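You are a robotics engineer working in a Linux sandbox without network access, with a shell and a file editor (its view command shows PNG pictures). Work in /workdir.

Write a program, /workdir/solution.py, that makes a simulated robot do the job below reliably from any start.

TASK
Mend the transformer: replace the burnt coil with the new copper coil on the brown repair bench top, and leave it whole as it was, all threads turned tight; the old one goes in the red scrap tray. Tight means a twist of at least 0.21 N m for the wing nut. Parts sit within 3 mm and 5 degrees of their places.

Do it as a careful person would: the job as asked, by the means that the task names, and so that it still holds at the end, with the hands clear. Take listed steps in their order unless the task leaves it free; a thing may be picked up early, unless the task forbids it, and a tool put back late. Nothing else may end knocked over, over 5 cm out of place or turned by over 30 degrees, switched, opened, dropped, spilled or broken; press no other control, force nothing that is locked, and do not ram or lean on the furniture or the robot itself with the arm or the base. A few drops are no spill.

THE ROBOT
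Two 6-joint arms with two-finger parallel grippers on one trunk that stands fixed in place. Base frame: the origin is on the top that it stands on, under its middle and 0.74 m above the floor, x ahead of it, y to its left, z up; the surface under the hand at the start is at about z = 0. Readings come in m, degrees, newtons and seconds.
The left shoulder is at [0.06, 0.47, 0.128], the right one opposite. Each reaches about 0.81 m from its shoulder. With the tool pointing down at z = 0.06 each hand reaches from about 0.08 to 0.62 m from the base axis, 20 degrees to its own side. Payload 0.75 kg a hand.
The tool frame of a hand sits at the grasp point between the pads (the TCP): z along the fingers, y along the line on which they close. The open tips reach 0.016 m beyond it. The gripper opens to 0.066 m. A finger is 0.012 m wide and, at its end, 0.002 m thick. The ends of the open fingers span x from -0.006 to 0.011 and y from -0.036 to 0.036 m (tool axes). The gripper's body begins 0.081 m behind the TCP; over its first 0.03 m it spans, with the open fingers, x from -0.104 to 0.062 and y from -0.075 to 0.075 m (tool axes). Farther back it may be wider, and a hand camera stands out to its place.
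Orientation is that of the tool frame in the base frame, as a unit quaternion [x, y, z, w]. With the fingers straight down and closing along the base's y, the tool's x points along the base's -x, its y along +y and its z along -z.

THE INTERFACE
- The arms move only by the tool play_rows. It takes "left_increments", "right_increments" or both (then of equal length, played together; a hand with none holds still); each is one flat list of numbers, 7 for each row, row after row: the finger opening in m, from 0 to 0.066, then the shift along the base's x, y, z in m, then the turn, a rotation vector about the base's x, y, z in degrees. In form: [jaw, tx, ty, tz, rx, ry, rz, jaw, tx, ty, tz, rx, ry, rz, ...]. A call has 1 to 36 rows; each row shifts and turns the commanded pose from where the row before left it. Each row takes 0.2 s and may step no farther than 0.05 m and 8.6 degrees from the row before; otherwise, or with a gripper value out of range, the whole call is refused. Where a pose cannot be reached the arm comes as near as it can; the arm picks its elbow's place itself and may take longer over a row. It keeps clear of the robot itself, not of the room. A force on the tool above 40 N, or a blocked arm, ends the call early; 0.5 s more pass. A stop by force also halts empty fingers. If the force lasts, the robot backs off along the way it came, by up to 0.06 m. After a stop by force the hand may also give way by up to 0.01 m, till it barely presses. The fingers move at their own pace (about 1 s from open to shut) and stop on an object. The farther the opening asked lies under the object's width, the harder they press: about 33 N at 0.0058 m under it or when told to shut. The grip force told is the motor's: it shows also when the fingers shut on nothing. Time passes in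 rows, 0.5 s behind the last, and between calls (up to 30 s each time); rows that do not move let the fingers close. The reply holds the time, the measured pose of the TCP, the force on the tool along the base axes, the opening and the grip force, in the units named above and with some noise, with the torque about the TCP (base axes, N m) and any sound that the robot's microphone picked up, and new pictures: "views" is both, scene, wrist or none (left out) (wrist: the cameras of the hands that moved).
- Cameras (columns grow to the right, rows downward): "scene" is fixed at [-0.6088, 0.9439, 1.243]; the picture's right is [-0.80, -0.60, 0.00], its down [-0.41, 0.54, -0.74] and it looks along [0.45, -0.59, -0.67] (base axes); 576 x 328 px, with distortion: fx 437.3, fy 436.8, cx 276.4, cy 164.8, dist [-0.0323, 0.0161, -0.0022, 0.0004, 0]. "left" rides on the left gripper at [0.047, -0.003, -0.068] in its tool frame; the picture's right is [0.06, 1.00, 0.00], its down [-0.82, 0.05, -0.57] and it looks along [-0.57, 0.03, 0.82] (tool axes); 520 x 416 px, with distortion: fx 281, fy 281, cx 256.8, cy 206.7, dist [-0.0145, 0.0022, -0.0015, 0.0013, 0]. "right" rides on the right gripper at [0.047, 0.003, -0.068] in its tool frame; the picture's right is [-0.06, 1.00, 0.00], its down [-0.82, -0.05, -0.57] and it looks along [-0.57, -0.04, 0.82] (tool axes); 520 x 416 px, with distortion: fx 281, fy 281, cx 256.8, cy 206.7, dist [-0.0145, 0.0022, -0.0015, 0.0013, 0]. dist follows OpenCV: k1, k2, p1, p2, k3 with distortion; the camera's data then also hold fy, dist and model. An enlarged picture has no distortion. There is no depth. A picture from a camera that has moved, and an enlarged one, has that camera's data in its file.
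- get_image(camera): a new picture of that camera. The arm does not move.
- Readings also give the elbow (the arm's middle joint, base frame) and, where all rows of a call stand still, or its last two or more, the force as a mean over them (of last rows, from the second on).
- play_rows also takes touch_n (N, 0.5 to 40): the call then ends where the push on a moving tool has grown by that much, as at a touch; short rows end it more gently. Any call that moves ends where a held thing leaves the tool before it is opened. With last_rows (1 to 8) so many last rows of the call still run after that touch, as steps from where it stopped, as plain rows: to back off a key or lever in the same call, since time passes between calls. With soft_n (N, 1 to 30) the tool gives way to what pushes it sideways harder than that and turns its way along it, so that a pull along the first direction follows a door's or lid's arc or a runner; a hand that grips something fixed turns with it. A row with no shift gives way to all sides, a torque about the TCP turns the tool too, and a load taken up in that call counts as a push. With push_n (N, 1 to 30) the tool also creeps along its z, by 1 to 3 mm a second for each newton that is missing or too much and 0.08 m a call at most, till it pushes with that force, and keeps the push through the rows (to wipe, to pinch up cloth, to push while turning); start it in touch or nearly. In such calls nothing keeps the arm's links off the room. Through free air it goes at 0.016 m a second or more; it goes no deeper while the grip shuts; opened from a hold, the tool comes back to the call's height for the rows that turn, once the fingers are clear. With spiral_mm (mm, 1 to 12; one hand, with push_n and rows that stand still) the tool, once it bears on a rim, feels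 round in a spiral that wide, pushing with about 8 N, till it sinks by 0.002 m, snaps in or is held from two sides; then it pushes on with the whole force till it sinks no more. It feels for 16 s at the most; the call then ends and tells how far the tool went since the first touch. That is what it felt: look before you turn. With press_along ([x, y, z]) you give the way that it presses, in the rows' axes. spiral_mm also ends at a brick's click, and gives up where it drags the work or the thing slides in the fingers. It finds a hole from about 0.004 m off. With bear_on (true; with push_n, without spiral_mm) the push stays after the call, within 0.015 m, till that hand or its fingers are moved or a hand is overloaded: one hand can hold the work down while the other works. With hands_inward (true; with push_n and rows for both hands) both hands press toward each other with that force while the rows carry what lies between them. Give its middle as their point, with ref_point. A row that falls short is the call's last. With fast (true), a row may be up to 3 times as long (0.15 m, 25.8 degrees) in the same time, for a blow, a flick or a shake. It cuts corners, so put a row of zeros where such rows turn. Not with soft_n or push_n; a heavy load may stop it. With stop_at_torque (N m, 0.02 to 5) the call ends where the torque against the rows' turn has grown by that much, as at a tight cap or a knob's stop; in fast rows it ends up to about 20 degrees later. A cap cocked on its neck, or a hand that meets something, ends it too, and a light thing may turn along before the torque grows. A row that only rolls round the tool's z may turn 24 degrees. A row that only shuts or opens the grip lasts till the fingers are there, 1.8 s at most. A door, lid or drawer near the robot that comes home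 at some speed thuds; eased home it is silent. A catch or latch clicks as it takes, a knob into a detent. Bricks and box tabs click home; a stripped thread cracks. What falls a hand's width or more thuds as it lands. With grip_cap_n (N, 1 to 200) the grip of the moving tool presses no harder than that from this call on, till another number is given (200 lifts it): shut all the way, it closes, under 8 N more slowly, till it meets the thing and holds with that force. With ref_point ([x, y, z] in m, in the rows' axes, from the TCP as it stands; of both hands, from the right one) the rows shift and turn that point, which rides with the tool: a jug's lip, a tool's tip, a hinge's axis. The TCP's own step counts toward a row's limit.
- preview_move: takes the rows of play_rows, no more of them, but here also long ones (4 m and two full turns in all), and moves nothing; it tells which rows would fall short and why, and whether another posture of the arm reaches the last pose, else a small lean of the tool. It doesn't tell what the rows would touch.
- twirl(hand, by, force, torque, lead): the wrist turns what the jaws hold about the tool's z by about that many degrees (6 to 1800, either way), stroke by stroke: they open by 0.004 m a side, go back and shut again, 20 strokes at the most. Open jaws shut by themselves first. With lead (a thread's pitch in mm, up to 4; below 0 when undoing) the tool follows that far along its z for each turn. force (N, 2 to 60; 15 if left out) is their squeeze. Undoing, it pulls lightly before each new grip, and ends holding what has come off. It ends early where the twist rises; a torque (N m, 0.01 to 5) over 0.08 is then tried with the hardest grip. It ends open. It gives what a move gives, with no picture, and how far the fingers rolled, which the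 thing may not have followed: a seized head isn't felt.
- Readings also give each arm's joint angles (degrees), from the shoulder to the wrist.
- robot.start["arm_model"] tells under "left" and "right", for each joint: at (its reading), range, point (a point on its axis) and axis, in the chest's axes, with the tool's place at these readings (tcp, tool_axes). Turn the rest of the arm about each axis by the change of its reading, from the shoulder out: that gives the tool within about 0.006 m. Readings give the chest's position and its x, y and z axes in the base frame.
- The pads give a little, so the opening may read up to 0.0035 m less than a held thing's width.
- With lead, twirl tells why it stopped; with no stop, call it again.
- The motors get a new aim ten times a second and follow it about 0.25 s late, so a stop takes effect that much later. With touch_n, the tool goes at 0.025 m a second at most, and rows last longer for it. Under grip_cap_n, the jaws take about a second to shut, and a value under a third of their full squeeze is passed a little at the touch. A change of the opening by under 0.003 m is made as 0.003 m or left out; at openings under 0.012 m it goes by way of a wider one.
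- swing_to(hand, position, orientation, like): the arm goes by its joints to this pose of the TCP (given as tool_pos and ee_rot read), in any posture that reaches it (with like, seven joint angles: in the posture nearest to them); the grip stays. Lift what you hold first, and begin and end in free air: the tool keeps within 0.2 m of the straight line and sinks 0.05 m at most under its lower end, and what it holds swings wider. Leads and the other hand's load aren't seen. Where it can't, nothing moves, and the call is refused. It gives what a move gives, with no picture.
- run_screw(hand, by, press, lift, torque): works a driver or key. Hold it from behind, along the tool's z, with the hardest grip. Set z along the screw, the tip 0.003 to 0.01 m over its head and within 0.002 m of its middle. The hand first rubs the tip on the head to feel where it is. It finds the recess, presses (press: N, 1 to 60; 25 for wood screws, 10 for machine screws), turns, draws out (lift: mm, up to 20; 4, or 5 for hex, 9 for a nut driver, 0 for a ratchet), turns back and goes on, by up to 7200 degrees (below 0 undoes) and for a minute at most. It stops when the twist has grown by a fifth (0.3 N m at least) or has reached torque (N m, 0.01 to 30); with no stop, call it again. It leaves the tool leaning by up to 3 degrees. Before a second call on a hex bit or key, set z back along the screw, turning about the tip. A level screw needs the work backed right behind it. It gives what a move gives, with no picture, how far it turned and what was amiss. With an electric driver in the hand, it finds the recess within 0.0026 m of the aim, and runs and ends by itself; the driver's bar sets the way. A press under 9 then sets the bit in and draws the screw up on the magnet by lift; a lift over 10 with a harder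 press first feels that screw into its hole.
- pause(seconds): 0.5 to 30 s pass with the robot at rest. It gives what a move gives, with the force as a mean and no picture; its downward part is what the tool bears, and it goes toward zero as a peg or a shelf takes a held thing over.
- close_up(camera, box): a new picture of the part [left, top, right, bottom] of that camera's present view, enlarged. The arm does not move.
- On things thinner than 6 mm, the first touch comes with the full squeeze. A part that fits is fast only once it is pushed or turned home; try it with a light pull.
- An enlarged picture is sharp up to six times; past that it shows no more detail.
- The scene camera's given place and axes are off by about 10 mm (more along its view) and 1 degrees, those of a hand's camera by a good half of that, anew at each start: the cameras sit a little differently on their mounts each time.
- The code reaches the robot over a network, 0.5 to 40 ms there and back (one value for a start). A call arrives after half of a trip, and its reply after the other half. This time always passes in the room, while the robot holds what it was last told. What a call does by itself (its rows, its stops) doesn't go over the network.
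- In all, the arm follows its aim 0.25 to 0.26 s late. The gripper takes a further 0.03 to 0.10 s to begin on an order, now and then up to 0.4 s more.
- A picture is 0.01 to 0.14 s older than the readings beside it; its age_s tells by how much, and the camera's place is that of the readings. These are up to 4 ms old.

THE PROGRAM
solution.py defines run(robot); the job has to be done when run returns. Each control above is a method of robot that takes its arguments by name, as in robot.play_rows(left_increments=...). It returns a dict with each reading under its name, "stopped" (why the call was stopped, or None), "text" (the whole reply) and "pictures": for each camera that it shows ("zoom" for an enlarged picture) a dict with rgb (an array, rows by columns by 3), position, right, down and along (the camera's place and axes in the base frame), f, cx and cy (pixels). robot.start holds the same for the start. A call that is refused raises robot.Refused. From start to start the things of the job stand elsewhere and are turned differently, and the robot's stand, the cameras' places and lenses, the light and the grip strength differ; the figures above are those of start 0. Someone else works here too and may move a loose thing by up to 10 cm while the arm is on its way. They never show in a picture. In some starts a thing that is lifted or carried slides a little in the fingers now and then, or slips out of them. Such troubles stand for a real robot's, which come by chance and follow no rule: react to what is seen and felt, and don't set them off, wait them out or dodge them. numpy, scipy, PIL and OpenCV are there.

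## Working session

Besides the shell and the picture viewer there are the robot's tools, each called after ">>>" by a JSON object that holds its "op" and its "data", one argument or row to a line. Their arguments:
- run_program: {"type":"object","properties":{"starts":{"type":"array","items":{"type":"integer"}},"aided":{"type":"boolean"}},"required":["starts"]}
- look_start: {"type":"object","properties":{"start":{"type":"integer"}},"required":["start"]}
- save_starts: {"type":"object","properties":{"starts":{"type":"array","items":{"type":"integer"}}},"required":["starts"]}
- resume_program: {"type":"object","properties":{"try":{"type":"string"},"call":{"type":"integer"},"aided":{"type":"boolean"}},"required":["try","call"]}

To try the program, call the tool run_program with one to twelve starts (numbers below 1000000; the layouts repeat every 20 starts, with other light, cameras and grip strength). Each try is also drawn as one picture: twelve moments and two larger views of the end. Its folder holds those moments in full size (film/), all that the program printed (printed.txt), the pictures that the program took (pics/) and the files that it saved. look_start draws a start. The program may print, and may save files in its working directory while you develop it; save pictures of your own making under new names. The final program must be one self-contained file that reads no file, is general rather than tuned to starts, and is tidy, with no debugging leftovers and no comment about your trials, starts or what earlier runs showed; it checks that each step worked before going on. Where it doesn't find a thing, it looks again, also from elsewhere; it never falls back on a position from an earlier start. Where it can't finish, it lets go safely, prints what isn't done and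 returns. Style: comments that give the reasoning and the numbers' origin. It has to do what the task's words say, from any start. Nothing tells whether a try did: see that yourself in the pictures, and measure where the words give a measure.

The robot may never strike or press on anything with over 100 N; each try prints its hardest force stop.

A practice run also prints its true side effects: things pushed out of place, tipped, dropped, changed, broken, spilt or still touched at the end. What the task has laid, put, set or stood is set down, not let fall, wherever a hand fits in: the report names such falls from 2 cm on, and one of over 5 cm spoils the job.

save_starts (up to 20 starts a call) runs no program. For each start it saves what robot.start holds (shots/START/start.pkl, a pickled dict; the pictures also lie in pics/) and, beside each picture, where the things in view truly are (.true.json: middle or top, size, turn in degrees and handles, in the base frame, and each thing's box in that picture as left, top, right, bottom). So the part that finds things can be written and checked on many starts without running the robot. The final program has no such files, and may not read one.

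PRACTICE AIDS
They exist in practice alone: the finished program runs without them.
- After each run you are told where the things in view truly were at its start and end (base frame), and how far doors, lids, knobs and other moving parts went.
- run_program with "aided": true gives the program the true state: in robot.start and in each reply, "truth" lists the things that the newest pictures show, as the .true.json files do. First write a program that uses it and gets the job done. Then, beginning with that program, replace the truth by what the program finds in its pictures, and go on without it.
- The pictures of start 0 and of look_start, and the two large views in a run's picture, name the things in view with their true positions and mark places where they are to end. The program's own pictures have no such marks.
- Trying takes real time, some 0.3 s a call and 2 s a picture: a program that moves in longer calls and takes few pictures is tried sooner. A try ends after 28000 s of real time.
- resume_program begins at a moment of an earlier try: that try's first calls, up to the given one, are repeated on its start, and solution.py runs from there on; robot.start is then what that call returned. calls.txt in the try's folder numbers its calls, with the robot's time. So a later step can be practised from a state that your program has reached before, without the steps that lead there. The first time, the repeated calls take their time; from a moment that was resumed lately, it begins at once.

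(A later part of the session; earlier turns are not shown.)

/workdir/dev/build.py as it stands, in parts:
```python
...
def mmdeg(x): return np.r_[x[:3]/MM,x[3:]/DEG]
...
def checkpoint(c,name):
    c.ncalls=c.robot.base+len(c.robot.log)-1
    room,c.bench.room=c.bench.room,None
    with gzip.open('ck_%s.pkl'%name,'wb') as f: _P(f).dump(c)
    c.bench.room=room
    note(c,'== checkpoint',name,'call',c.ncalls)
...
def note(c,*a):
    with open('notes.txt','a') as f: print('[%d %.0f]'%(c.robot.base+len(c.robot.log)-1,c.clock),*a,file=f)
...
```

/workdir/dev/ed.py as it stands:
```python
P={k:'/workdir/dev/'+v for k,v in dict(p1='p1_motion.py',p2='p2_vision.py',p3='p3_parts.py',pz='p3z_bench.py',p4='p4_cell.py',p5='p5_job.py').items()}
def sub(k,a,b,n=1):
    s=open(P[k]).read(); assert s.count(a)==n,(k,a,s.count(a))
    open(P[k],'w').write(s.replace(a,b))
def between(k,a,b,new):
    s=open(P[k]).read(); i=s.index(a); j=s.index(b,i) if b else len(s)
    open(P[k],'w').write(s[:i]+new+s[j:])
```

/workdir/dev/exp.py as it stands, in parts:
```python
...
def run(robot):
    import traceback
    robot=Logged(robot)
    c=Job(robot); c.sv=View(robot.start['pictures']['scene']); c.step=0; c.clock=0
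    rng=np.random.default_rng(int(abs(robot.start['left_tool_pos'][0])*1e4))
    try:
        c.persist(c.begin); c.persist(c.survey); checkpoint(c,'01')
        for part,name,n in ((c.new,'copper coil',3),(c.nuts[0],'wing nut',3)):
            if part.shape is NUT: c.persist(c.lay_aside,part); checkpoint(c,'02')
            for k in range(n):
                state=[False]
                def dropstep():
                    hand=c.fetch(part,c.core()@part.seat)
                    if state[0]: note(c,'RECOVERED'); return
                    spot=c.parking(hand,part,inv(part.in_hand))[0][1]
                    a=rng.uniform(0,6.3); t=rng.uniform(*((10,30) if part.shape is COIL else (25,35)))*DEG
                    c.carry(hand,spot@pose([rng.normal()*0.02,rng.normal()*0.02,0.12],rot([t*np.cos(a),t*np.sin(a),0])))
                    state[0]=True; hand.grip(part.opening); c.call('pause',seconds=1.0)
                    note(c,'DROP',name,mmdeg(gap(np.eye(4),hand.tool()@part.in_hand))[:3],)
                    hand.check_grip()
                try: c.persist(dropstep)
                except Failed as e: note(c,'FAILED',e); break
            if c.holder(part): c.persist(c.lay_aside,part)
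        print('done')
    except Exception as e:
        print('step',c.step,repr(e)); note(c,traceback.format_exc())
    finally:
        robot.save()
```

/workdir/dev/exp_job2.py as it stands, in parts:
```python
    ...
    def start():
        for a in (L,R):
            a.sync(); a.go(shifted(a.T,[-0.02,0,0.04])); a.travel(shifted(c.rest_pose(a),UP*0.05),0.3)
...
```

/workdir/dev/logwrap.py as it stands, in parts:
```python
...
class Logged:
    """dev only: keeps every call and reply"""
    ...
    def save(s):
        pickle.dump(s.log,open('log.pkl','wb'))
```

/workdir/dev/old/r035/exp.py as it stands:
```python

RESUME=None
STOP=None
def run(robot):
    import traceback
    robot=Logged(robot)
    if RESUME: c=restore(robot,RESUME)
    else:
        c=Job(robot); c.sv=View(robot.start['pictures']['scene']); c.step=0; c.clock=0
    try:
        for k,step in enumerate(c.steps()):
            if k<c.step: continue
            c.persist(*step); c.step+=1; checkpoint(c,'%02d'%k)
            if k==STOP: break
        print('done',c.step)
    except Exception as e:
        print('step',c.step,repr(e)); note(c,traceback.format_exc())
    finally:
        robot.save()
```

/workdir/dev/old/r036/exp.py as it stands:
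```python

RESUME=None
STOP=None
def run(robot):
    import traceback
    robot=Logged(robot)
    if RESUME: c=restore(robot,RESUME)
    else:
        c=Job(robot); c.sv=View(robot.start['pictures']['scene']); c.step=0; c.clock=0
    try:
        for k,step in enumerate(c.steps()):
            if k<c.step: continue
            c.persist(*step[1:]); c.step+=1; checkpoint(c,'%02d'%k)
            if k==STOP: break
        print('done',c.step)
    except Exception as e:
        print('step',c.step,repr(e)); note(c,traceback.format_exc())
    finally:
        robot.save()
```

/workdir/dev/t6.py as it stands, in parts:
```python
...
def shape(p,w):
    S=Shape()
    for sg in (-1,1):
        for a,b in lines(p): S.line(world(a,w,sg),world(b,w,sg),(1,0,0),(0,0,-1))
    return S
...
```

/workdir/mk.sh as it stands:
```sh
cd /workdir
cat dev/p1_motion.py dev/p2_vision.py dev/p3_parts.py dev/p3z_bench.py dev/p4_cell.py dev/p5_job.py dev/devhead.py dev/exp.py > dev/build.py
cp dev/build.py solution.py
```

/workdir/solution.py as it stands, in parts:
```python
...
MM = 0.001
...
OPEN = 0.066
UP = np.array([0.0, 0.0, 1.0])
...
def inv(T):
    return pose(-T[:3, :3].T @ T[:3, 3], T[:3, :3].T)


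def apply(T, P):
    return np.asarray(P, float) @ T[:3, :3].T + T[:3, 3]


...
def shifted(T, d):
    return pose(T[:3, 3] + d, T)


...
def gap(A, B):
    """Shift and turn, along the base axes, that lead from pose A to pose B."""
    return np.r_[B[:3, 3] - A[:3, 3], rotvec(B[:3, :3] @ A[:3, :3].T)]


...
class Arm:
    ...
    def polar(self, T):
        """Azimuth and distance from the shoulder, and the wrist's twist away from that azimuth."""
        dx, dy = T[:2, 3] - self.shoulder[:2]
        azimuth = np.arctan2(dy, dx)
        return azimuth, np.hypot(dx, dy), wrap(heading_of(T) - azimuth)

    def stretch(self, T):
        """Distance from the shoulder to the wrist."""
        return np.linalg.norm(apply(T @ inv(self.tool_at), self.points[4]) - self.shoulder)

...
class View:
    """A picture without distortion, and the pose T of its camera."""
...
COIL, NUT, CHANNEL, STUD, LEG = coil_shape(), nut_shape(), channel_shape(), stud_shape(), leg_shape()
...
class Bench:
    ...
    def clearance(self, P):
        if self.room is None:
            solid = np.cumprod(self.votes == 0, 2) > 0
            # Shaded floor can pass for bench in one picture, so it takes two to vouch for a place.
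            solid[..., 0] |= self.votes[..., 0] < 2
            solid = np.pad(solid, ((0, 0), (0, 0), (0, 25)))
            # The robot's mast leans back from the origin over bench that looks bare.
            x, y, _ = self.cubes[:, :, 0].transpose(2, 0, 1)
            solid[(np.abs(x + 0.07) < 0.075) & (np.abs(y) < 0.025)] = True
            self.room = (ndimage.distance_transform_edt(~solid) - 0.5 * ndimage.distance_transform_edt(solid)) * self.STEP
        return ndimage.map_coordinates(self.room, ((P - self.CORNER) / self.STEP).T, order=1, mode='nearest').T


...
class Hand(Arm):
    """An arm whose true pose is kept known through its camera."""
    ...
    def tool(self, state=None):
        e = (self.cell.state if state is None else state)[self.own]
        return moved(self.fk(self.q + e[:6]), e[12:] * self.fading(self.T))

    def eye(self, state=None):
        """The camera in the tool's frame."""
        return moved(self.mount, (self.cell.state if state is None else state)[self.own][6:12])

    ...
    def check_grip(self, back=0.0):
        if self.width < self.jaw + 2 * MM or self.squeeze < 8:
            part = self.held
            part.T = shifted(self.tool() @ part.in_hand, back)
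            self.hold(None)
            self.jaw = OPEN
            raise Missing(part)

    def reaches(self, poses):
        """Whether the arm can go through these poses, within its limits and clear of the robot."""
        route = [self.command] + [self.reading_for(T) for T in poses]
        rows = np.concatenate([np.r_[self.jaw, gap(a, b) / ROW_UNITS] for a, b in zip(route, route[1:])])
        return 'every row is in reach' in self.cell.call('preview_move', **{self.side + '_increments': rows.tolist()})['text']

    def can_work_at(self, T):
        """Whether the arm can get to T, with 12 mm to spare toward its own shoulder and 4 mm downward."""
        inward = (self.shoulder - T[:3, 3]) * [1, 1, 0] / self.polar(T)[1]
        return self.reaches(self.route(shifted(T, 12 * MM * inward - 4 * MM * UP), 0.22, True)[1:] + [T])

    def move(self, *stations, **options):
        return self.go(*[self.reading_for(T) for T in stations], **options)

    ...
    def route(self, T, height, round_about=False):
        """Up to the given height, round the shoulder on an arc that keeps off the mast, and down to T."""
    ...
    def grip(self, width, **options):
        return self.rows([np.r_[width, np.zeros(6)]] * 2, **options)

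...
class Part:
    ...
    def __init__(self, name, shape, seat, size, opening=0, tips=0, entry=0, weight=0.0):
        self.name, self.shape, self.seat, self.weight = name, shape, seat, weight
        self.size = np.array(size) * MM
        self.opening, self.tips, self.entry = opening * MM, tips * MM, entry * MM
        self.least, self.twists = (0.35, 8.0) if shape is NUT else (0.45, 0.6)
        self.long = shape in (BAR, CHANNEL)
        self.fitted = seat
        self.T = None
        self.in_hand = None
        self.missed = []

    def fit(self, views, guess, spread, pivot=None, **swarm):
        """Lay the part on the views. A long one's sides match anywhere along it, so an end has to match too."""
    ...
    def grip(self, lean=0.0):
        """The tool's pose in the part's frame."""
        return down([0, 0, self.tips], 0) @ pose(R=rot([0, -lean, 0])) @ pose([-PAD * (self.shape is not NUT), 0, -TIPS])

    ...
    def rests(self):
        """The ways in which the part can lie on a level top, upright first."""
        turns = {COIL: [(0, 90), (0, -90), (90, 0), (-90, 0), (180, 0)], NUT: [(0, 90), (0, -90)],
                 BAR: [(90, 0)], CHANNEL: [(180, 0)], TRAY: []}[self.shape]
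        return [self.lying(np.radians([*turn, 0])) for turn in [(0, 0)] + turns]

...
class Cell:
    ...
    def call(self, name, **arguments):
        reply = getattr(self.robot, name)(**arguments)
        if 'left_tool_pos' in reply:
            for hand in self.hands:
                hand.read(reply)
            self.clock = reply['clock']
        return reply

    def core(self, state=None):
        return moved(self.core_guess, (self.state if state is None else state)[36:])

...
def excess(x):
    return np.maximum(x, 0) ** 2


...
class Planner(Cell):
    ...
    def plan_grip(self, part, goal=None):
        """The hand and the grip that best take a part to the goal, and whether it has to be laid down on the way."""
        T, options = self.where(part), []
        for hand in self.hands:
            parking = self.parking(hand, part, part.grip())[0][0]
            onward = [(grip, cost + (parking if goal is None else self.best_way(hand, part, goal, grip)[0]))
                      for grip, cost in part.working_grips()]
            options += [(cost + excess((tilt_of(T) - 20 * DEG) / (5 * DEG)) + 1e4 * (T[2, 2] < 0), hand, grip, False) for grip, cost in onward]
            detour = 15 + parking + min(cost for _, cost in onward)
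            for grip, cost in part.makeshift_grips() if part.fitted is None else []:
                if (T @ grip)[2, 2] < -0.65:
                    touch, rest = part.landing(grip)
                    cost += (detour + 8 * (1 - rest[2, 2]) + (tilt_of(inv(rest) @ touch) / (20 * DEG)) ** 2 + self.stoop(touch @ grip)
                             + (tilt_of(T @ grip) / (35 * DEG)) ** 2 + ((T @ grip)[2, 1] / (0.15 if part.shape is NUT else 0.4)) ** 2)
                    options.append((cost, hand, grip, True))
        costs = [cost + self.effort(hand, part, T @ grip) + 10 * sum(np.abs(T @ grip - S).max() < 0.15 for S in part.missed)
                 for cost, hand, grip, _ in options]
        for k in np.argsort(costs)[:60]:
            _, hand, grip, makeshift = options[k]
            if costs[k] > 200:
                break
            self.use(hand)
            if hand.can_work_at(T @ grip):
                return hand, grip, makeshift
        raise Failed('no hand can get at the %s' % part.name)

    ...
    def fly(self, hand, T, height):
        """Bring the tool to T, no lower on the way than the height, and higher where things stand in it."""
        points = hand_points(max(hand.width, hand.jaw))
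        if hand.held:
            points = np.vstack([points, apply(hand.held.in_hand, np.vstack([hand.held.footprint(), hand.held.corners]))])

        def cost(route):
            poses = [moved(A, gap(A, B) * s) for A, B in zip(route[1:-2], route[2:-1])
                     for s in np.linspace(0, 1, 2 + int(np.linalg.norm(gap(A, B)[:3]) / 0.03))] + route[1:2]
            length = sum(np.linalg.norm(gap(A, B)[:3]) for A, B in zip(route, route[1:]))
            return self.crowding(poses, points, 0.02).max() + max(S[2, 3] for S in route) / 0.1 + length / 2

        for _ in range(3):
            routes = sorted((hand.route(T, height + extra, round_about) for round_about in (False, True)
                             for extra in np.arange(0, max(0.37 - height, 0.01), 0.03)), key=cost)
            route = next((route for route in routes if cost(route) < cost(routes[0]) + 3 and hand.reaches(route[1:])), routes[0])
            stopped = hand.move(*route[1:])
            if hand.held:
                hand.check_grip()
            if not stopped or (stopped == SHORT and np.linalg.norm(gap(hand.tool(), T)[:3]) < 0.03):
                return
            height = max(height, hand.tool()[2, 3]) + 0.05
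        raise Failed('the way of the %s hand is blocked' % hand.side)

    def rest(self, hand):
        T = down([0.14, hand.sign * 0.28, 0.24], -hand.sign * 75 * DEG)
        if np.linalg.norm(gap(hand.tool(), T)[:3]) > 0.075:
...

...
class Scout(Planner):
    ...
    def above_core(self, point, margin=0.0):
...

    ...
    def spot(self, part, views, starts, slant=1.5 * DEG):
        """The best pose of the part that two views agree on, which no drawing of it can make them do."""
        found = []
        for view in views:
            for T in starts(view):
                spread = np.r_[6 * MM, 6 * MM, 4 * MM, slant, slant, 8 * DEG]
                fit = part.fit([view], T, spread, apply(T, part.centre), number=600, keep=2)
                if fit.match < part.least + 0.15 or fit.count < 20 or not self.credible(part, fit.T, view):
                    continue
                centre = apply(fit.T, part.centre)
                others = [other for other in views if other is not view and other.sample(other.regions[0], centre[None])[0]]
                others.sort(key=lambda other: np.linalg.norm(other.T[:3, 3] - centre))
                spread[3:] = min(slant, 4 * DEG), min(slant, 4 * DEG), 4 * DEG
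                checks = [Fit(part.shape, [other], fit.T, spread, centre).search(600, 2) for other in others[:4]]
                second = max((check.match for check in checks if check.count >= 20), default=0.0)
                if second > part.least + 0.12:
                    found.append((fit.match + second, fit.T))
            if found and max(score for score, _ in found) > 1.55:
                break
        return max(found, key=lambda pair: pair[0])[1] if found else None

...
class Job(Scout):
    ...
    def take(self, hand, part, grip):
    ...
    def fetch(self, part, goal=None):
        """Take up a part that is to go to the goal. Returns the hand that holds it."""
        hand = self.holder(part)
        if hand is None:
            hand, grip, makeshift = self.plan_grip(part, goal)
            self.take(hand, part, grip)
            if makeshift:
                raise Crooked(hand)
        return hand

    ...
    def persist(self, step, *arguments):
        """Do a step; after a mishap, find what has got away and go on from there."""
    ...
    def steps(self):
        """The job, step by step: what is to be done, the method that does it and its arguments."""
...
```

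```bash
cd /workdir; grep -n "STOPPED" runs/044_start8/notes.txt | head -3 | cut -c1-100; n=$(grep -n "STOPPED" runs/044_start8/notes.txt | head -1 | cut -d: -f1); sed -n "$((n-14)),$((n+12))p" runs/044_start8/notes.txt | cut -c1-230; echo; n=$(grep -n "STOPPED" runs/044_start13/notes.txt | head -1 | cut -d: -f1); sed -n "$((n-8)),$((n+10))p" runs/044_start13/notes.txt | cut -c1-200; cat dev/lg.py
```

```text
515:[920 1252] STOPPED stopped in row 24 (right hand): the force on the tool passed its limit at 50 
518:[923 1254] STOPPED stopped in row 3 (right hand): the force on the tool passed its limit at 46 N
521:[926 1256] STOPPED stopped in row 3 (right hand): the force on the tool passed its limit at 51 N
[899 1220]    spot right wing nut 0.64 n254 [ 322.66 -465.57   -1.26    0.11   -0.69   28.29] [0.75 0.68]
[899 1220]    spot right wing nut 0.68 n241 [ 322.27 -464.56   -1.95    0.23   -0.06   28.34] [0.75 0.64]
[899 1220]    spot right wing nut 0.76 n257 [ 321.9  -465.9    -0.37   -0.49    0.87   28.28] [0.64 0.68]
[899 1220] LOCATED right wing nut False [ 321.9  -465.9    -0.37   -1.17   -0.66 -151.71] was [ 334.22 -480.13   -3.89  -10.79   -2.69 -113.2 ]
[900 1220] plan right wing nut #0 6.5 right  twist 27 tilt 1 lean 0 across 180 others [538.5, 6.5, 391.7, 20.5]
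[901 1220]  fly right #0 top 0.177 cost 0.1
[904 1230]    see right wing nut 0.67 n337 (1) [ 1.76  0.47  0.62  0.62 -0.82  0.02]
[908 1234]    see right wing nut 0.61 n360 (1) [-0.24 -0.27 -0.07 -0.04  0.1  -0.08]
[914 1243] gripped right wing nut None 0.0315 32.7 [ 0.2  -0.85 -0.35 -0.34 -0.05 -0.06]
[915 1245] lifted None [ 0.05 -0.38 30.58  0.08  0.01 -0.28] F [ 0.5 -0.4  1.7]
[917 1245]    load 0.59 n537 [0.22 0.22 0.08 0.04 0.3  0.05] in hand [-0.58 -0.05 -0.43 -0.17 -0.13 -0.05]
[917 1245] RECOVERED
[918 1245]  fly right #0 top 0.242 cost 0.5
[919 1251] ENDED stopped in row 24 (right hand): the force on the tool passed its limit at 50 N (the readings are from after the stop); the commanded pose is now the measured one
[920 1252] STOPPED stopped in row 24 (right hand): the force on the tool passed its limit at 50 N (the readings are from after the stop); the commanded pose is now the measured one
[921 1252]  fly right #0 top 0.288 cost 0.1
[922 1253] ENDED stopped in row 3 (right hand): the force on the tool passed its limit at 46 N (the readings are from after the stop); the commanded pose is now the measured one
[923 1254] STOPPED stopped in row 3 (right hand): the force on the tool passed its limit at 46 N (the readings are from after the stop); the commanded pose is now the measured one
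[924 1254]  fly right #0 top 0.338 cost 0.2
[925 1255] ENDED stopped in row 3 (right hand): the force on the tool passed its limit at 51 N (the readings are from after the stop); the commanded pose is now the measured one
[926 1256] STOPPED stopped in row 3 (right hand): the force on the tool passed its limit at 51 N (the readings are from after the stop); the commanded pose is now the measured one
[926 1256] FAILED the way of the right hand is blocked
[927 1256] parking right wing nut #0 [ 518.15 -510.09    0.      0.      0.    175.05]
[929 1256]  fly right #0 top 0.267 cost 0.1
[930 1257] ENDED stopped in row 4 (right hand): the force on the tool passed its limit at 42 N (the readings are from after the stop); the commanded pose is now the measured one
[931 1258] STOPPED stopped in row 4 (right hand): the force on the tool passed its limit at 42 N (the readings are from after the stop); the commanded pose is now the measured one
[932 1258]  fly right #0 top 0.303 cost 0.1

[546 783]    see right wing nut 0.55 n332 (8) [  1.48   0.98   4.58 -18.51  15.65  -0.46]
[550 788]    see right wing nut 0.47 n325 (8) [-0.1  -0.6   1.   -2.75  1.43 -0.  ]
[551 791] ENDED out of reach
[552 792] gripped right wing nut out of reach 0.0435 0.0 [ 1.33  3.59 12.16  2.04 -1.15 -0.7 ]
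[555 794] ENDED out of reach
[556 795] MISHAP Missing dropstep ['right wing nut']
[570 795]  fly right #0 top 0.180 cost 10.7
[571 796] ENDED out of reach
[571 796] STOPPED out of reach
[581 796]  fly right #0 top 0.230 cost 10.8
[582 798] ENDED out of reach
[582 798] STOPPED out of reach
[590 798]  fly right #0 top 0.280 cost 10.8
[591 799] ENDED out of reach
[591 799] STOPPED out of reach
[591 799] FAILED the way of the right hand is blocked
import pickle,sys,re,numpy as np
np.set_printoptions(precision=1,suppress=True,linewidth=200)
d=sys.argv[1]; L=pickle.load(open('/workdir/runs/%s/log.pkl'%d,'rb'))
ks=[]
for a in sys.argv[2:]:
    ks+=list(range(*map(int,a.split(':')))) if ':' in a else [int(a)]
for k in ks:
    n,kw,r=L[k]
    if n=='preview_move': print(k,n,len(list(kw.values())[0])//7,r['text'][:230]); continue
    if n not in('play_rows','swing_to'): continue
    s=kw.get('hand') or [x for x in kw if 'incr' in x][0].split('_')[0]
    m=re.search(r'hand out of reach.*?\((.*)\)',r.get('text',''))
    print(k,n[:5],s[0],len(kw.get(s+'_increments',[]))//7,'%.0f'%r['clock'],np.array(r[s+'_tool_pos'])*1000,np.array(r[s+'_joint angles'])[[0,1,3,4,5,6]],np.array(r[s+'_wrist_force']).round(),(r['stopped'] or '')[:70],m.group(1)[:90] if m else '')
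```

```bash
cd /workdir; python3 dev/lg.py 044_start8 915:930; echo; python3 dev/lg.py 044_start13 550:573 | cut -c1-330
```

```text
915 play_ r 9 1245 [ 323.2 -465.4   49.7] [  2.   -6.2 133.9  -1.6  52.7 -25.8] [ 0. -0.  2.]  
918 preview_move 5 every row is in reach
919 play_ r 31 1251 [ 498.9 -504.   238.5] [  4.   11.5  75.4 -19.   87.9   9.8] [-1. -0.  4.] stopped in row 24 (right hand): the force on the tool passed its limit 
920 swing r 0 1252 [ 499.4 -504.6  237.5] [  3.9  11.4  75.6 -18.9  87.5   9.7] [ 2.  1. -0.]  
921 preview_move 3 every row is in reach
922 play_ r 13 1253 [ 491.5 -507.2  253.2] [  3.6  12.7  70.6 -18.7  94.7   6. ] [-1. -0.  6.] stopped in row 3 (right hand): the force on the tool passed its limit  
923 swing r 0 1254 [ 491.5 -508.1  252.5] [  3.4  12.7  70.8 -18.7  94.3   5.9] [ 1. -0. -1.]  
924 preview_move 3 every row is in reach
925 play_ r 18 1255 [ 485.1 -511.4  266.1] [  2.9  14.2  65.9 -18.7 100.7   1.6] [ 5. -0.  7.] stopped in row 3 (right hand): the force on the tool passed its limit  
926 swing r 0 1256 [ 484.8 -511.9  265.7] [  2.8  14.1  66.1 -18.7 100.5   1.6] [-6. -1. -4.]  
927 preview_move 5 every row is in reach
928 preview_move 5 every row is in reach
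929 preview_move 2 every row is in reach

551 play_ r 5 791 [-123.2 -121.3   30. ] [109.8  21.7 101.6  17.3  65.8  48.6] [-0.  2.  5.]  row 1: the arm would meet the robot's body; short by 0.009 m and 1.0 degrees
552 swing r 0 792 [-123.1 -120.6   29.4] [109.8  21.7 101.6  17.3  65.6  48.9] [ 2. -4.  1.]  
553 play_ r 1 793 [-123.1 -120.5   29.4] [109.8  21.7 101.6  17.3  65.6  48.9] [ 2. -3.  1.]  
554 play_ r 2 794 [-123.1 -120.3   29.4] [109.8  21.7 101.5  17.3  65.6  48.9] [ 1. -4.  2.]  
555 play_ r 5 794 [-122.3 -119.9   29.7] [109.7  21.7 101.5  17.3  65.6  48.9] [-1.  3. -1.]  row 1: the arm would meet the robot's body; short by 0.017 m and 1.0 degrees
556 swing r 0 795 [-122.3 -118.2   29.2] [109.6  21.7 101.5  17.3  65.1  48.9] [0. 3. 2.]  
557 preview_move 7 right hand would fall short: row 1, 2 (row 1: the arm would meet the robot's body; short by 0.146 m and 2.0 degrees; another posture of the arm reaches the last pose)
558 preview_move 7 right hand would fall short: row 1, 2 (row 1: the arm would meet the robot's body; short by 0.176 m and 3.0 degrees; another posture of the arm reaches the last pose)
559 preview_move 7 right hand would fall short: row 1, 2, 3 (row 1: the arm would meet the robot's body; short by 0.207 m and 2.0 degrees; another posture of the arm reaches the last pose)
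560 preview_move 5 right hand would fall short: row 1, 2, 3, 4 (row 1: the arm would meet the robot's body; short by 0.146 m and 2.0 degrees; another posture of the arm reaches the last pose)
561 preview_move 7 right hand would fall short: row 1, 2, 3, 4 (row 1: the arm would meet the robot's body; short by 0.236 m and 3.0 degrees; another posture of the arm reaches the last pose)
562 preview_move 5 right hand would fall short: row 1, 2, 3, 4 (row 1: the arm would meet the robot's body; short by 0.176 m and 3.0 degrees; another posture of the arm reaches the last pose)
563 preview_move 7 right hand would fall short: row 1, 2, 3, 4, 5 (row 1: the arm would meet the robot's body; short by 0.267 m and 3.0 degrees; another posture of the arm reaches the last pose)
564 preview_move 5 right hand would fall short: row 1, 2, 3, 4, 5 (row 1: the arm would meet the robot's body; short by 0.207 m and 2.0 degrees; another posture of the arm reaches the last pose)
565 preview_move 7 right hand would fall short: row 1, 2, 3, 4, 5, 6, 7 (row 1: the arm would meet the robot's body; short by 0.297 m and 4.0 degrees; another posture of the arm reaches the last pose)
566 preview_move 5 right hand would fall short: row 1, 2, 3, 4, 5 (row 1: the arm would meet the robot's body; short by 0.236 m and 3.0 degrees; another posture of the arm reaches the last pose)
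567 preview_move 7 right hand would fall short: row 1, 2, 3, 4, 5, 6, 7 (row 1: the arm would meet the robot's body; short by 0.317 m and 4.0 degrees; another posture of the arm reaches the last pose)
568 preview_move 5 right hand would fall short: row 1, 2, 3, 4, 5 (row 1: the arm would meet the robot's body; short by 0.267 m and 3.0 degrees; another posture of the arm reaches the last pose)
569 preview_move 5 right hand would fall short: row 1, 2, 3, 4, 5 (row 1: the arm would meet the robot's body; short by 0.297 m and 4.0 degrees; another posture of the arm reaches the last pose)
570 preview_move 5 right hand would fall short: row 1, 2, 3, 4, 5 (row 1: the arm would meet the robot's body; short by 0.317 m and 4.0 degrees; another posture of the arm reaches the last pose)
571 play_ r 31 796 [-122.3 -118.    29.1] [109.6  21.7 101.6  17.3  65.   48.9] [-0. -1.  1.]  row 1: the arm would meet the robot's body; short by 0.034 m and 2.0 degrees
572 preview_move 7 right hand would fall short: row 1, 2, 3 (row 1: the arm would meet the robot's body; short by 0.204 m and 2.0 degrees; another posture of the arm reaches the last pose)
```

View /workdir/runs/044_start8/film.png

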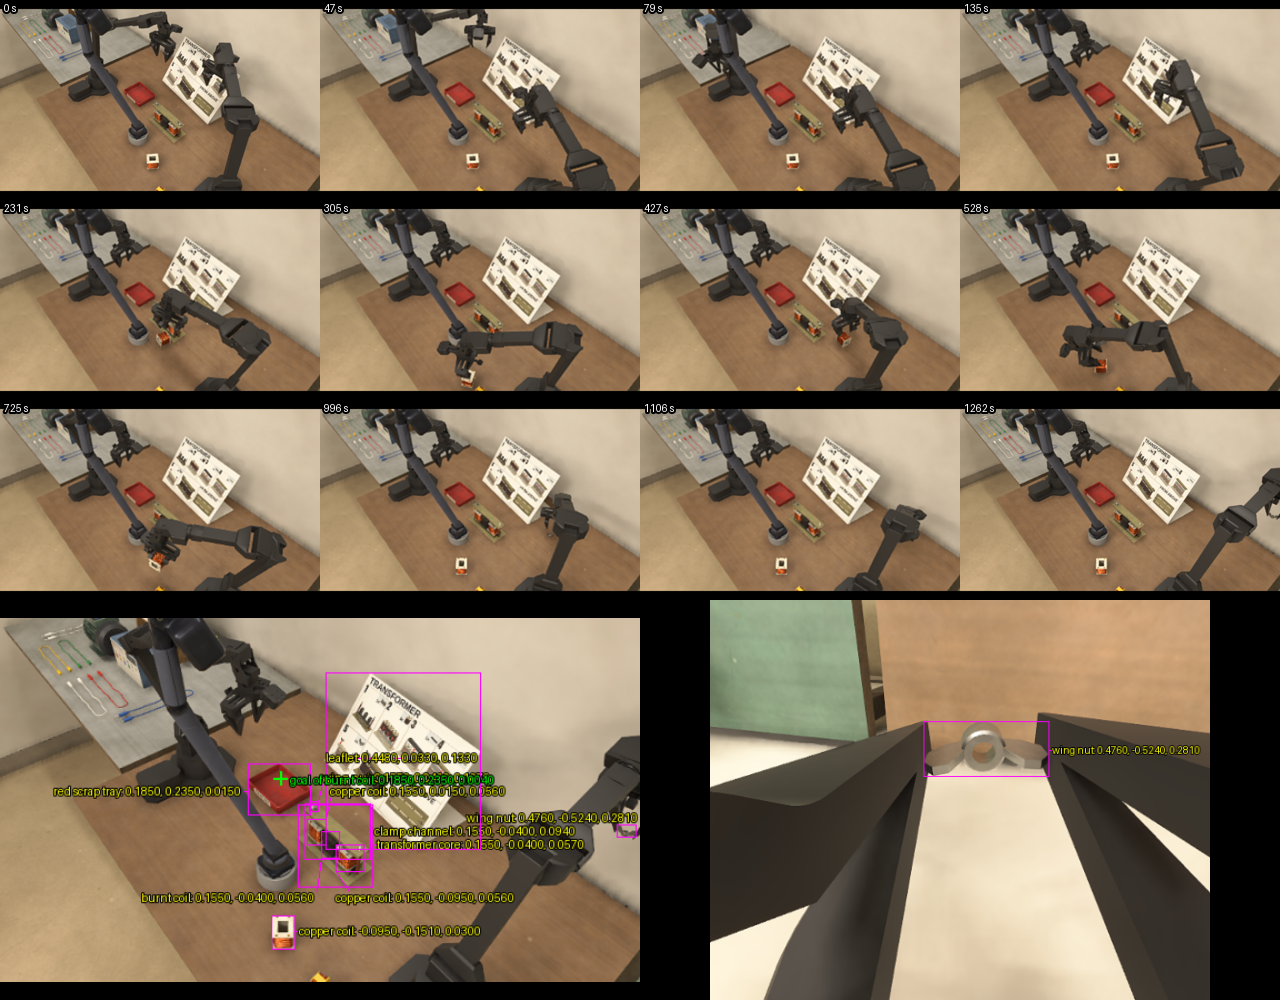

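```bash
cd /workdir; for d in runs/03[3-7]* runs/042*; do f=$d/notes.txt; [ -f $f ] || continue; grep -q DROP $f && continue; grep " GRIP \|MISHAP\|LOCATED" $f | awk '/GRIP/{s=3} s>0{s--; next} {print}' | cut -c1-160 | sed "s|^|${d#runs/} |" | head -4; done | head -40
```

```text
033_start18 [307 602] MISHAP Slipped lay_aside ['']
033_start18 [310 606] LOCATED clamp channel [ 377.54 -233.37    0.      0.      0.     83.83] was [ 320.83 -456.75   43.35   -0.53   -0.29  157.69]
033_start18 [392 802] MISHAP Missing scrap ['burnt coil']
033_start18 [427 910] LOCATED burnt coil [221.64 -15.54   0.     0.     0.   -89.82] was [ 225.98  -21.24    0.     -0.     -0.   -178.48]
035_start15 [451 856] MISHAP Missing install ['clamp channel']
035_start15 [457 873] LOCATED clamp channel False [-110.67 -263.83   -0.23   -0.57   -0.35  -56.94] was [-124.18 -185.19   -3.5    -0.01   -0.71  -56.83]
035_start8 [406 766] MISHAP Missing install ['laminated bar']
035_start8 [418 804] LOCATED laminated bar False [ 128.85 -281.29   -2.47   -0.13   -5.51  -72.39] was [  88.36 -235.93   -1.98    0.5     0.56  -72.45]
035_start9 [580 1073] MISHAP Missing install ['wing nut']
035_start9 [589 1095] LOCATED wing nut False [ 150.35 -246.89   -2.38   -2.2     2.27   48.3 ] was [ 204.39 -258.61    0.14   -0.3     0.23   54.8 ]
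036_start13 [570 894] MISHAP Missing install ['left wing nut']
036_start13 [579 910] LOCATED left wing nut False [ 62.05 124.99  -4.51   1.27   0.64 -89.96] was [ 44.9  175.31  -0.63   0.77   0.43 -93.21]
042_start22 [203 330] MISHAP Missing lay_aside ['right wing nut']
042_start22 [215 347] LOCATED right wing nut False [  36.44 -196.02   -5.02   -0.29    0.82   95.53] was [  37.77 -196.16   -4.89   -3.01    2.03   95.6 ]
042_start30 [467 665] MISHAP Missing install ['laminated bar']
042_start30 [476 681] LOCATED laminated bar False [ 372.96 -468.22   -1.98    0.33   -0.13  150.79] was [ 319.69 -489.94   -1.85    0.27    0.44  149.27]
042_start34 [448 616] MISHAP Missing install ['new coil']
042_start34 [458 635] LOCATED new coil False [ 194.24 -375.16    1.42   -0.6     0.2   141.98] was [ 191.93 -374.06    0.42    0.29    0.34  142.05]
042_start34 [488 659] MISHAP Crooked install ['']
```

```bash
cd /workdir/dev; cat > /tmp/e1.py <<'EOF'
from ed import *
sub('pz', """            self.room = (ndimage""", """            # Beyond the map may stand a wall.
            solid[[0, -1]] = True
            self.room = (ndimage""")
sub('p4', "        self.missed = []\n", "        self.missed, self.detours = [], 0\n")
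sub('p4', "NUT: [(0, 90), (0, -90)],", "NUT: [(0, 90), (0, -90), (180, 0)],")
sub('p5', "detour + 8 * (1 - rest[2, 2])", "detour + 8 * (1 + part.detours) * (1 - rest[2, 2])")
sub('p5', """            self.take(hand, part, grip)
            if makeshift:""", """            self.take(hand, part, grip)
            part.missed, part.detours = [], (part.detours + 1) * makeshift
            if makeshift:""")
sub('p5', """                    found.append((fit.match + second, fit.T))""",
"""                    sunk = -apply(fit.T, part.shape.edges[:, :3])[:, 2].min()
                    found.append((fit.match + second - excess((sunk - 5 * MM) / 0.02), fit.T))""")
sub('p5', """            height = max(height, hand.tool()[2, 3]) + 0.05
""", """            hand.move(shifted(hand.tool(), 0.03 * (hand.inward(hand.tool()) + UP)))
            height = max(height, hand.tool()[2, 3]) + 0.02
""")
sub('p4', """        inward = (self.shoulder - T[:3, 3]) * [1, 1, 0] / self.polar(T)[1]
        return self.reaches(self.route(shifted(T, 12 * MM * inward - 4""", """        return self.reaches(self.route(shifted(T, 12 * MM * self.inward(T) - 4""")
sub('p1', """    def stretch(self, T):""", """    def inward(self, T):
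        \"\"\"The level direction from T toward the shoulder.\"\"\"
        return (self.shoulder - T[:3, 3]) * [1, 1, 0] / self.polar(T)[1]

    def stretch(self, T):""")
EOF
PYTHONPATH=. python3 /tmp/e1.py
cat > exp_slip.py <<'EOF'

def run(robot):
    import traceback
    robot=Logged(robot)
    c=Job(robot); c.sv=View(robot.start['pictures']['scene']); c.step=0; c.clock=0
    rng=np.random.default_rng(int(abs(robot.start['left_tool_pos'][0])*1e4)+int(robot.start['pictures']['left']['rgb'].sum()))
    plain=Hand.aim; st=dict(step=-1,busy=False,left=None)
    def aim(self,poses,**o):
        part=self.held
        if part is None or part.shape is NUT or st['busy'] or st['step']==c.step: return plain(self,poses,**o)
        if st['left'] is None: st['left']=rng.uniform(0,1)*(1.3 if c.step<7 else 2.6)
        last=self.command
        for k,T in enumerate(poses):
            S=shifted(self.tool(),T[:3,3]-self.command[:3,3])@part.in_hand
            low=apply(S,part.corners)[:,2].min()-(0.08 if c.above_core(S[:3,3],0.02) else 0)
            if low<0.05: st['left']-=np.linalg.norm(gap(last,T)[:3])/0.13+1/150
            last=T
            if st['left']<0:
                st.update(busy=True,step=c.step,left=None)
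                try:
                    plain(self,poses[:k+1],**o)
                    S=self.tool()@part.in_hand
                    note(c,'DROP',part.name,'core frame',mmdeg(gap(np.eye(4),inv(c.core())@S)))
                    self.grip(min(self.width+0.008,OPEN)); c.call('pause',seconds=0.5)
                finally: st['busy']=False
                self.check_grip()
        return plain(self,poses,**o)
    Hand.aim=aim
    try:
        for k,step in enumerate(c.steps()):
            st['left']=None
            c.persist(*step[1:]); c.step+=1; checkpoint(c,'%02d'%k)
            if k==9: break
        print('done',c.step)
    except Exception as e:
        print('step',c.step,repr(e)); note(c,traceback.format_exc())
    finally:
        robot.save()
EOF
cp exp_slip.py exp.py; cd ..; sh mk.sh; python3 -c "import runpy;runpy.run_path('solution.py')"
```

```text
(no output)
```

>>> {"op": "run_program", "data": {
  "starts": [0,3,7,10,12,16],
  "aided": true
}}

```text
start 0: the program ran to its end; ended at 929 s after 597 calls; force stops 0; side effects: none; picture: runs/046_start0/film.png
truly, at the start (base frame, m): copper coil middle [0.155, 0.015, 0.056], turned -90.0 degrees; copper coil middle [0.031, -0.209, 0.03], turned -157.0 degrees; copper coil middle [0.155, -0.095, 0.056], turned -90.0 degrees; clamp channel middle [0.155, -0.04, 0.093], turned -90.0 degrees; burnt coil middle [0.155, -0.04, 0.056], turned -90.0 degrees; red scrap tray top [0.185, 0.235, 0.004], turned -90.0 degrees; leaflet middle [0.392, -0.133, 0.133], turned -88.0 degrees; red scrap tray middle [0.185, 0.235, 0.015], turned -90.0 degrees; transformer core middle [0.155, -0.04, 0.057], turned -90.0 degrees
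truly, at the end (base frame, m): copper coil middle [0.155, 0.015, 0.056], turned -90.0 degrees; copper coil middle [0.031, -0.209, 0.03], turned -157.0 degrees; copper coil middle [0.155, -0.095, 0.056], turned -90.0 degrees; laminated bar middle [0.322, -0.467, 0.008], turned 155.0 degrees; clamp channel middle [-0.1, -0.176, 0.006], turned -60.0 degrees; wing nut middle [0.044, 0.154, 0.009], turned -155.0 degrees; wing nut middle [0.194, -0.252, 0.009], turned -28.0 degrees; burnt coil middle [0.155, -0.057, 0.097], turned -90.0 degrees; red scrap tray top [0.185, 0.235, 0.004], turned -90.0 degrees; red scrap tray middle [0.185, 0.235, 0.015], turned -90.0 degrees; transformer core middle [0.155, -0.04, 0.057], turned -90.0 degrees; leaflet middle [0.392, -0.133, 0.133], turned -88.0 degrees; yellow wound tooth middle [-0.115, -0.3, 0.034], turned -84.0 degrees
step 6 Failed('no hand can get at the burnt coil')

start 3: the program ran to its end; ended at 921 s after 569 calls; force stops 0; side effects: none; picture: runs/046_start3/film.png
truly, at the start (base frame, m): copper coil middle [0.155, 0.015, 0.056], turned -90.0 degrees; copper coil middle [0.052, -0.159, 0.03], turned -130.0 degrees; copper coil middle [0.155, -0.095, 0.056], turned -90.0 degrees; laminated bar middle [0.155, -0.04, 0.088], turned -90.0 degrees; clamp channel middle [0.155, -0.04, 0.093], turned -90.0 degrees; wing nut middle [0.155, 0.046, 0.107], turned -90.0 degrees; wing nut middle [0.155, -0.126, 0.107], turned -90.0 degrees; burnt coil middle [0.155, -0.04, 0.056], turned -90.0 degrees; red scrap tray top [0.185, 0.235, 0.004], turned -90.0 degrees; leaflet middle [0.406, -0.135, 0.133], turned -106.0 degrees; red scrap tray middle [0.185, 0.235, 0.015], turned -90.0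 degrees; transformer core middle [0.155, -0.04, 0.057], turned -90.0 degrees
truly, at the end (base frame, m): 
step 9 Failed('no hand can get at the clamp channel')

start 7: the program ran to its end; ended at 1027 s after 666 calls; force stops 0; side effects: none; picture: runs/046_start7/film.png
truly, at the start (base frame, m): copper coil middle [0.205, 0.015, 0.056], turned -90.0 degrees; copper coil middle [0.097, -0.31, 0.03], turned 82.0 degrees; copper coil middle [0.205, -0.095, 0.056], turned -90.0 degrees; laminated bar middle [0.205, -0.04, 0.088], turned -90.0 degrees; clamp channel middle [0.205, -0.04, 0.093], turned -90.0 degrees; wing nut middle [0.205, 0.046, 0.107], turned -90.0 degrees; wing nut middle [0.205, -0.126, 0.107], turned -90.0 degrees; burnt coil middle [0.205, -0.04, 0.056], turned -90.0 degrees; red scrap tray top [0.235, 0.235, 0.004], turned -90.0 degrees; leaflet middle [0.436, -0.092, 0.133], turned -101.0 degrees; transformer core middle [0.205, -0.04, 0.057], turned -90.0 degrees; red scrap tray middle [0.235, 0.235, 0.015], turned -90.0 degrees
truly, at the end (base frame, m): copper coil middle [0.205, 0.015, 0.056], turned -90.0 degrees; copper coil middle [0.205, -0.04, 0.056], turned 90.0 degrees; copper coil middle [0.205, -0.095, 0.056], turned -90.0 degrees; laminated bar middle [0.205, -0.041, 0.088], turned -90.0 degrees; clamp channel middle [0.205, -0.04, 0.094], turned -90.0 degrees; wing nut middle [0.094, 0.115, 0.009], turned -176.0 degrees; wing nut middle [0.079, -0.177, 0.009], turned 176.0 degrees; burnt coil middle [0.236, 0.238, 0.034], turned -54.0 degrees; red scrap tray top [0.235, 0.235, 0.004], turned -90.0 degrees; transformer core middle [0.205, -0.04, 0.057], turned -90.0 degrees; leaflet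 middle [0.436, -0.092, 0.133], turned -101.0 degrees; red scrap tray middle [0.235, 0.235, 0.015], turned -90.0 degrees; yellow wound tooth middle [-0.065, -0.3, 0.034], turned -84.0 degrees
done 10

start 10: the program ran to its end; ended at 1545 s after 916 calls; force stops 4, the hardest at 52 N; side effects: none; picture: runs/046_start10/film.png
truly, at the start (base frame, m): copper coil middle [0.155, 0.015, 0.056], turned -90.0 degrees; copper coil middle [0.048, -0.107, 0.03], turned 100.0 degrees; copper coil middle [0.155, -0.095, 0.056], turned -90.0 degrees; clamp channel middle [0.155, -0.04, 0.093], turned -90.0 degrees; wing nut middle [0.155, 0.046, 0.107], turned -90.0 degrees; wing nut middle [0.155, -0.126, 0.107], turned -90.0 degrees; burnt coil middle [0.155, -0.04, 0.056], turned -90.0 degrees; red scrap tray top [0.185, 0.235, 0.004], turned -90.0 degrees; leaflet middle [0.336, -0.143, 0.133], turned -94.0 degrees; red scrap tray middle [0.185, 0.235, 0.015], turned -90.0 degrees; transformer core middle [0.155, -0.04, 0.057], turned -90.0 degrees
truly, at the end (base frame, m): copper coil middle [0.155, 0.015, 0.056], turned -89.0 degrees; copper coil middle [0.155, -0.04, 0.056], turned 90.0 degrees; copper coil middle [0.155, -0.095, 0.056], turned -90.0 degrees; laminated bar middle [0.152, -0.041, 0.088], turned -88.0 degrees; clamp channel middle [-0.027, -0.272, 0.006], turned -73.0 degrees; wing nut middle [0.039, 0.172, 0.009], turned 179.0 degrees; wing nut middle [0.076, -0.216, 0.009], turned -3.0 degrees; burnt coil middle [0.184, 0.236, 0.034], turned -61.0 degrees; red scrap tray top [0.185, 0.235, 0.004], turned -90.0 degrees; yellow wound tooth middle [-0.115, -0.3, 0.034], turned -84.0 degrees; red scrap tray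 middle [0.185, 0.235, 0.015], turned -90.0 degrees; transformer core middle [0.155, -0.04, 0.057], turned -90.0 degrees; leaflet middle [0.336, -0.143, 0.133], turned -94.0 degrees
step 9 Failed('too many mishaps')

start 12: the program ran to its end; ended at 1003 s after 677 calls; force stops 0; side effects: none; picture: runs/046_start12/film.png
truly, at the start (base frame, m): copper coil middle [0.255, 0.115, 0.056], turned -90.0 degrees; copper coil middle [0.018, -0.11, 0.03], turned 168.0 degrees; copper coil middle [0.255, 0.005, 0.056], turned -90.0 degrees; clamp channel middle [0.255, 0.06, 0.093], turned -90.0 degrees; wing nut middle [0.255, -0.026, 0.107], turned -90.0 degrees; burnt coil middle [0.255, 0.06, 0.056], turned -90.0 degrees; red scrap tray top [0.285, 0.335, 0.004], turned -90.0 degrees; red scrap tray middle [0.285, 0.335, 0.015], turned -90.0 degrees; leaflet middle [0.484, 0.09, 0.133], turned -86.0 degrees; transformer core middle [0.255, 0.06, 0.057], turned -90.0 degrees
truly, at the end (base frame, m): copper coil middle [0.255, 0.115, 0.056], turned -90.0 degrees; copper coil middle [0.255, 0.06, 0.056], turned 90.0 degrees; copper coil middle [0.255, 0.005, 0.056], turned -90.0 degrees; laminated bar middle [0.255, 0.06, 0.088], turned -90.0 degrees; clamp channel middle [0.255, 0.06, 0.094], turned -90.0 degrees; wing nut middle [0.111, 0.118, 0.009], turned -169.0 degrees; wing nut middle [0.153, -0.125, 0.009], turned -14.0 degrees; burnt coil middle [0.286, 0.334, 0.034], turned -30.0 degrees; red scrap tray top [0.285, 0.335, 0.004], turned -90.0 degrees; transformer core middle [0.255, 0.06, 0.057], turned -90.0 degrees; leaflet middle [0.484, 0.09, 0.133], turned -86.0 degrees; yellow wound tooth middle [-0.015, -0.2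, 0.034], turned -84.0 degrees; red scrap tray middle [0.285, 0.335, 0.015], turned -90.0 degrees
done 10

start 16: the program ran to its end; ended at 1039 s after 664 calls; force stops 0; side effects: none; picture: runs/046_start16/film.png
truly, at the start (base frame, m): copper coil middle [0.105, -0.035, 0.056], turned -90.0 degrees; copper coil middle [0.004, -0.237, 0.03], turned -86.0 degrees; copper coil middle [0.105, -0.145, 0.056], turned -90.0 degrees; clamp channel middle [0.105, -0.09, 0.093], turned -90.0 degrees; wing nut middle [0.105, -0.004, 0.107], turned -90.0 degrees; wing nut middle [0.105, -0.176, 0.107], turned -90.0 degrees; burnt coil middle [0.105, -0.09, 0.056], turned -90.0 degrees; red scrap tray top [0.135, 0.185, 0.004], turned -90.0 degrees; leaflet middle [0.307, -0.207, 0.133], turned -95.0 degrees; transformer core middle [0.105, -0.09, 0.057], turned -90.0 degrees
truly, at the end (base frame, m): copper coil middle [0.105, -0.035, 0.056], turned -90.0 degrees; copper coil middle [0.105, -0.09, 0.056], turned -89.0 degrees; copper coil middle [0.105, -0.145, 0.056], turned -90.0 degrees; laminated bar middle [0.106, -0.09, 0.088], turned -90.0 degrees; clamp channel middle [0.105, -0.091, 0.094], turned -90.0 degrees; wing nut middle [-0.157, -0.135, 0.009], turned 32.0 degrees; wing nut middle [-0.103, -0.174, 0.009], turned 29.0 degrees; burnt coil middle [0.136, 0.186, 0.034], turned -76.0 degrees; red scrap tray top [0.135, 0.185, 0.004], turned -90.0 degrees; transformer core middle [0.105, -0.09, 0.057], turned -90.0 degrees; leaflet middle [0.307, -0.207, 0.133], turned -95.0 degrees; red scrap tray middle [0.135, 0.185, 0.015], turned -90.0 degrees
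done 10
```

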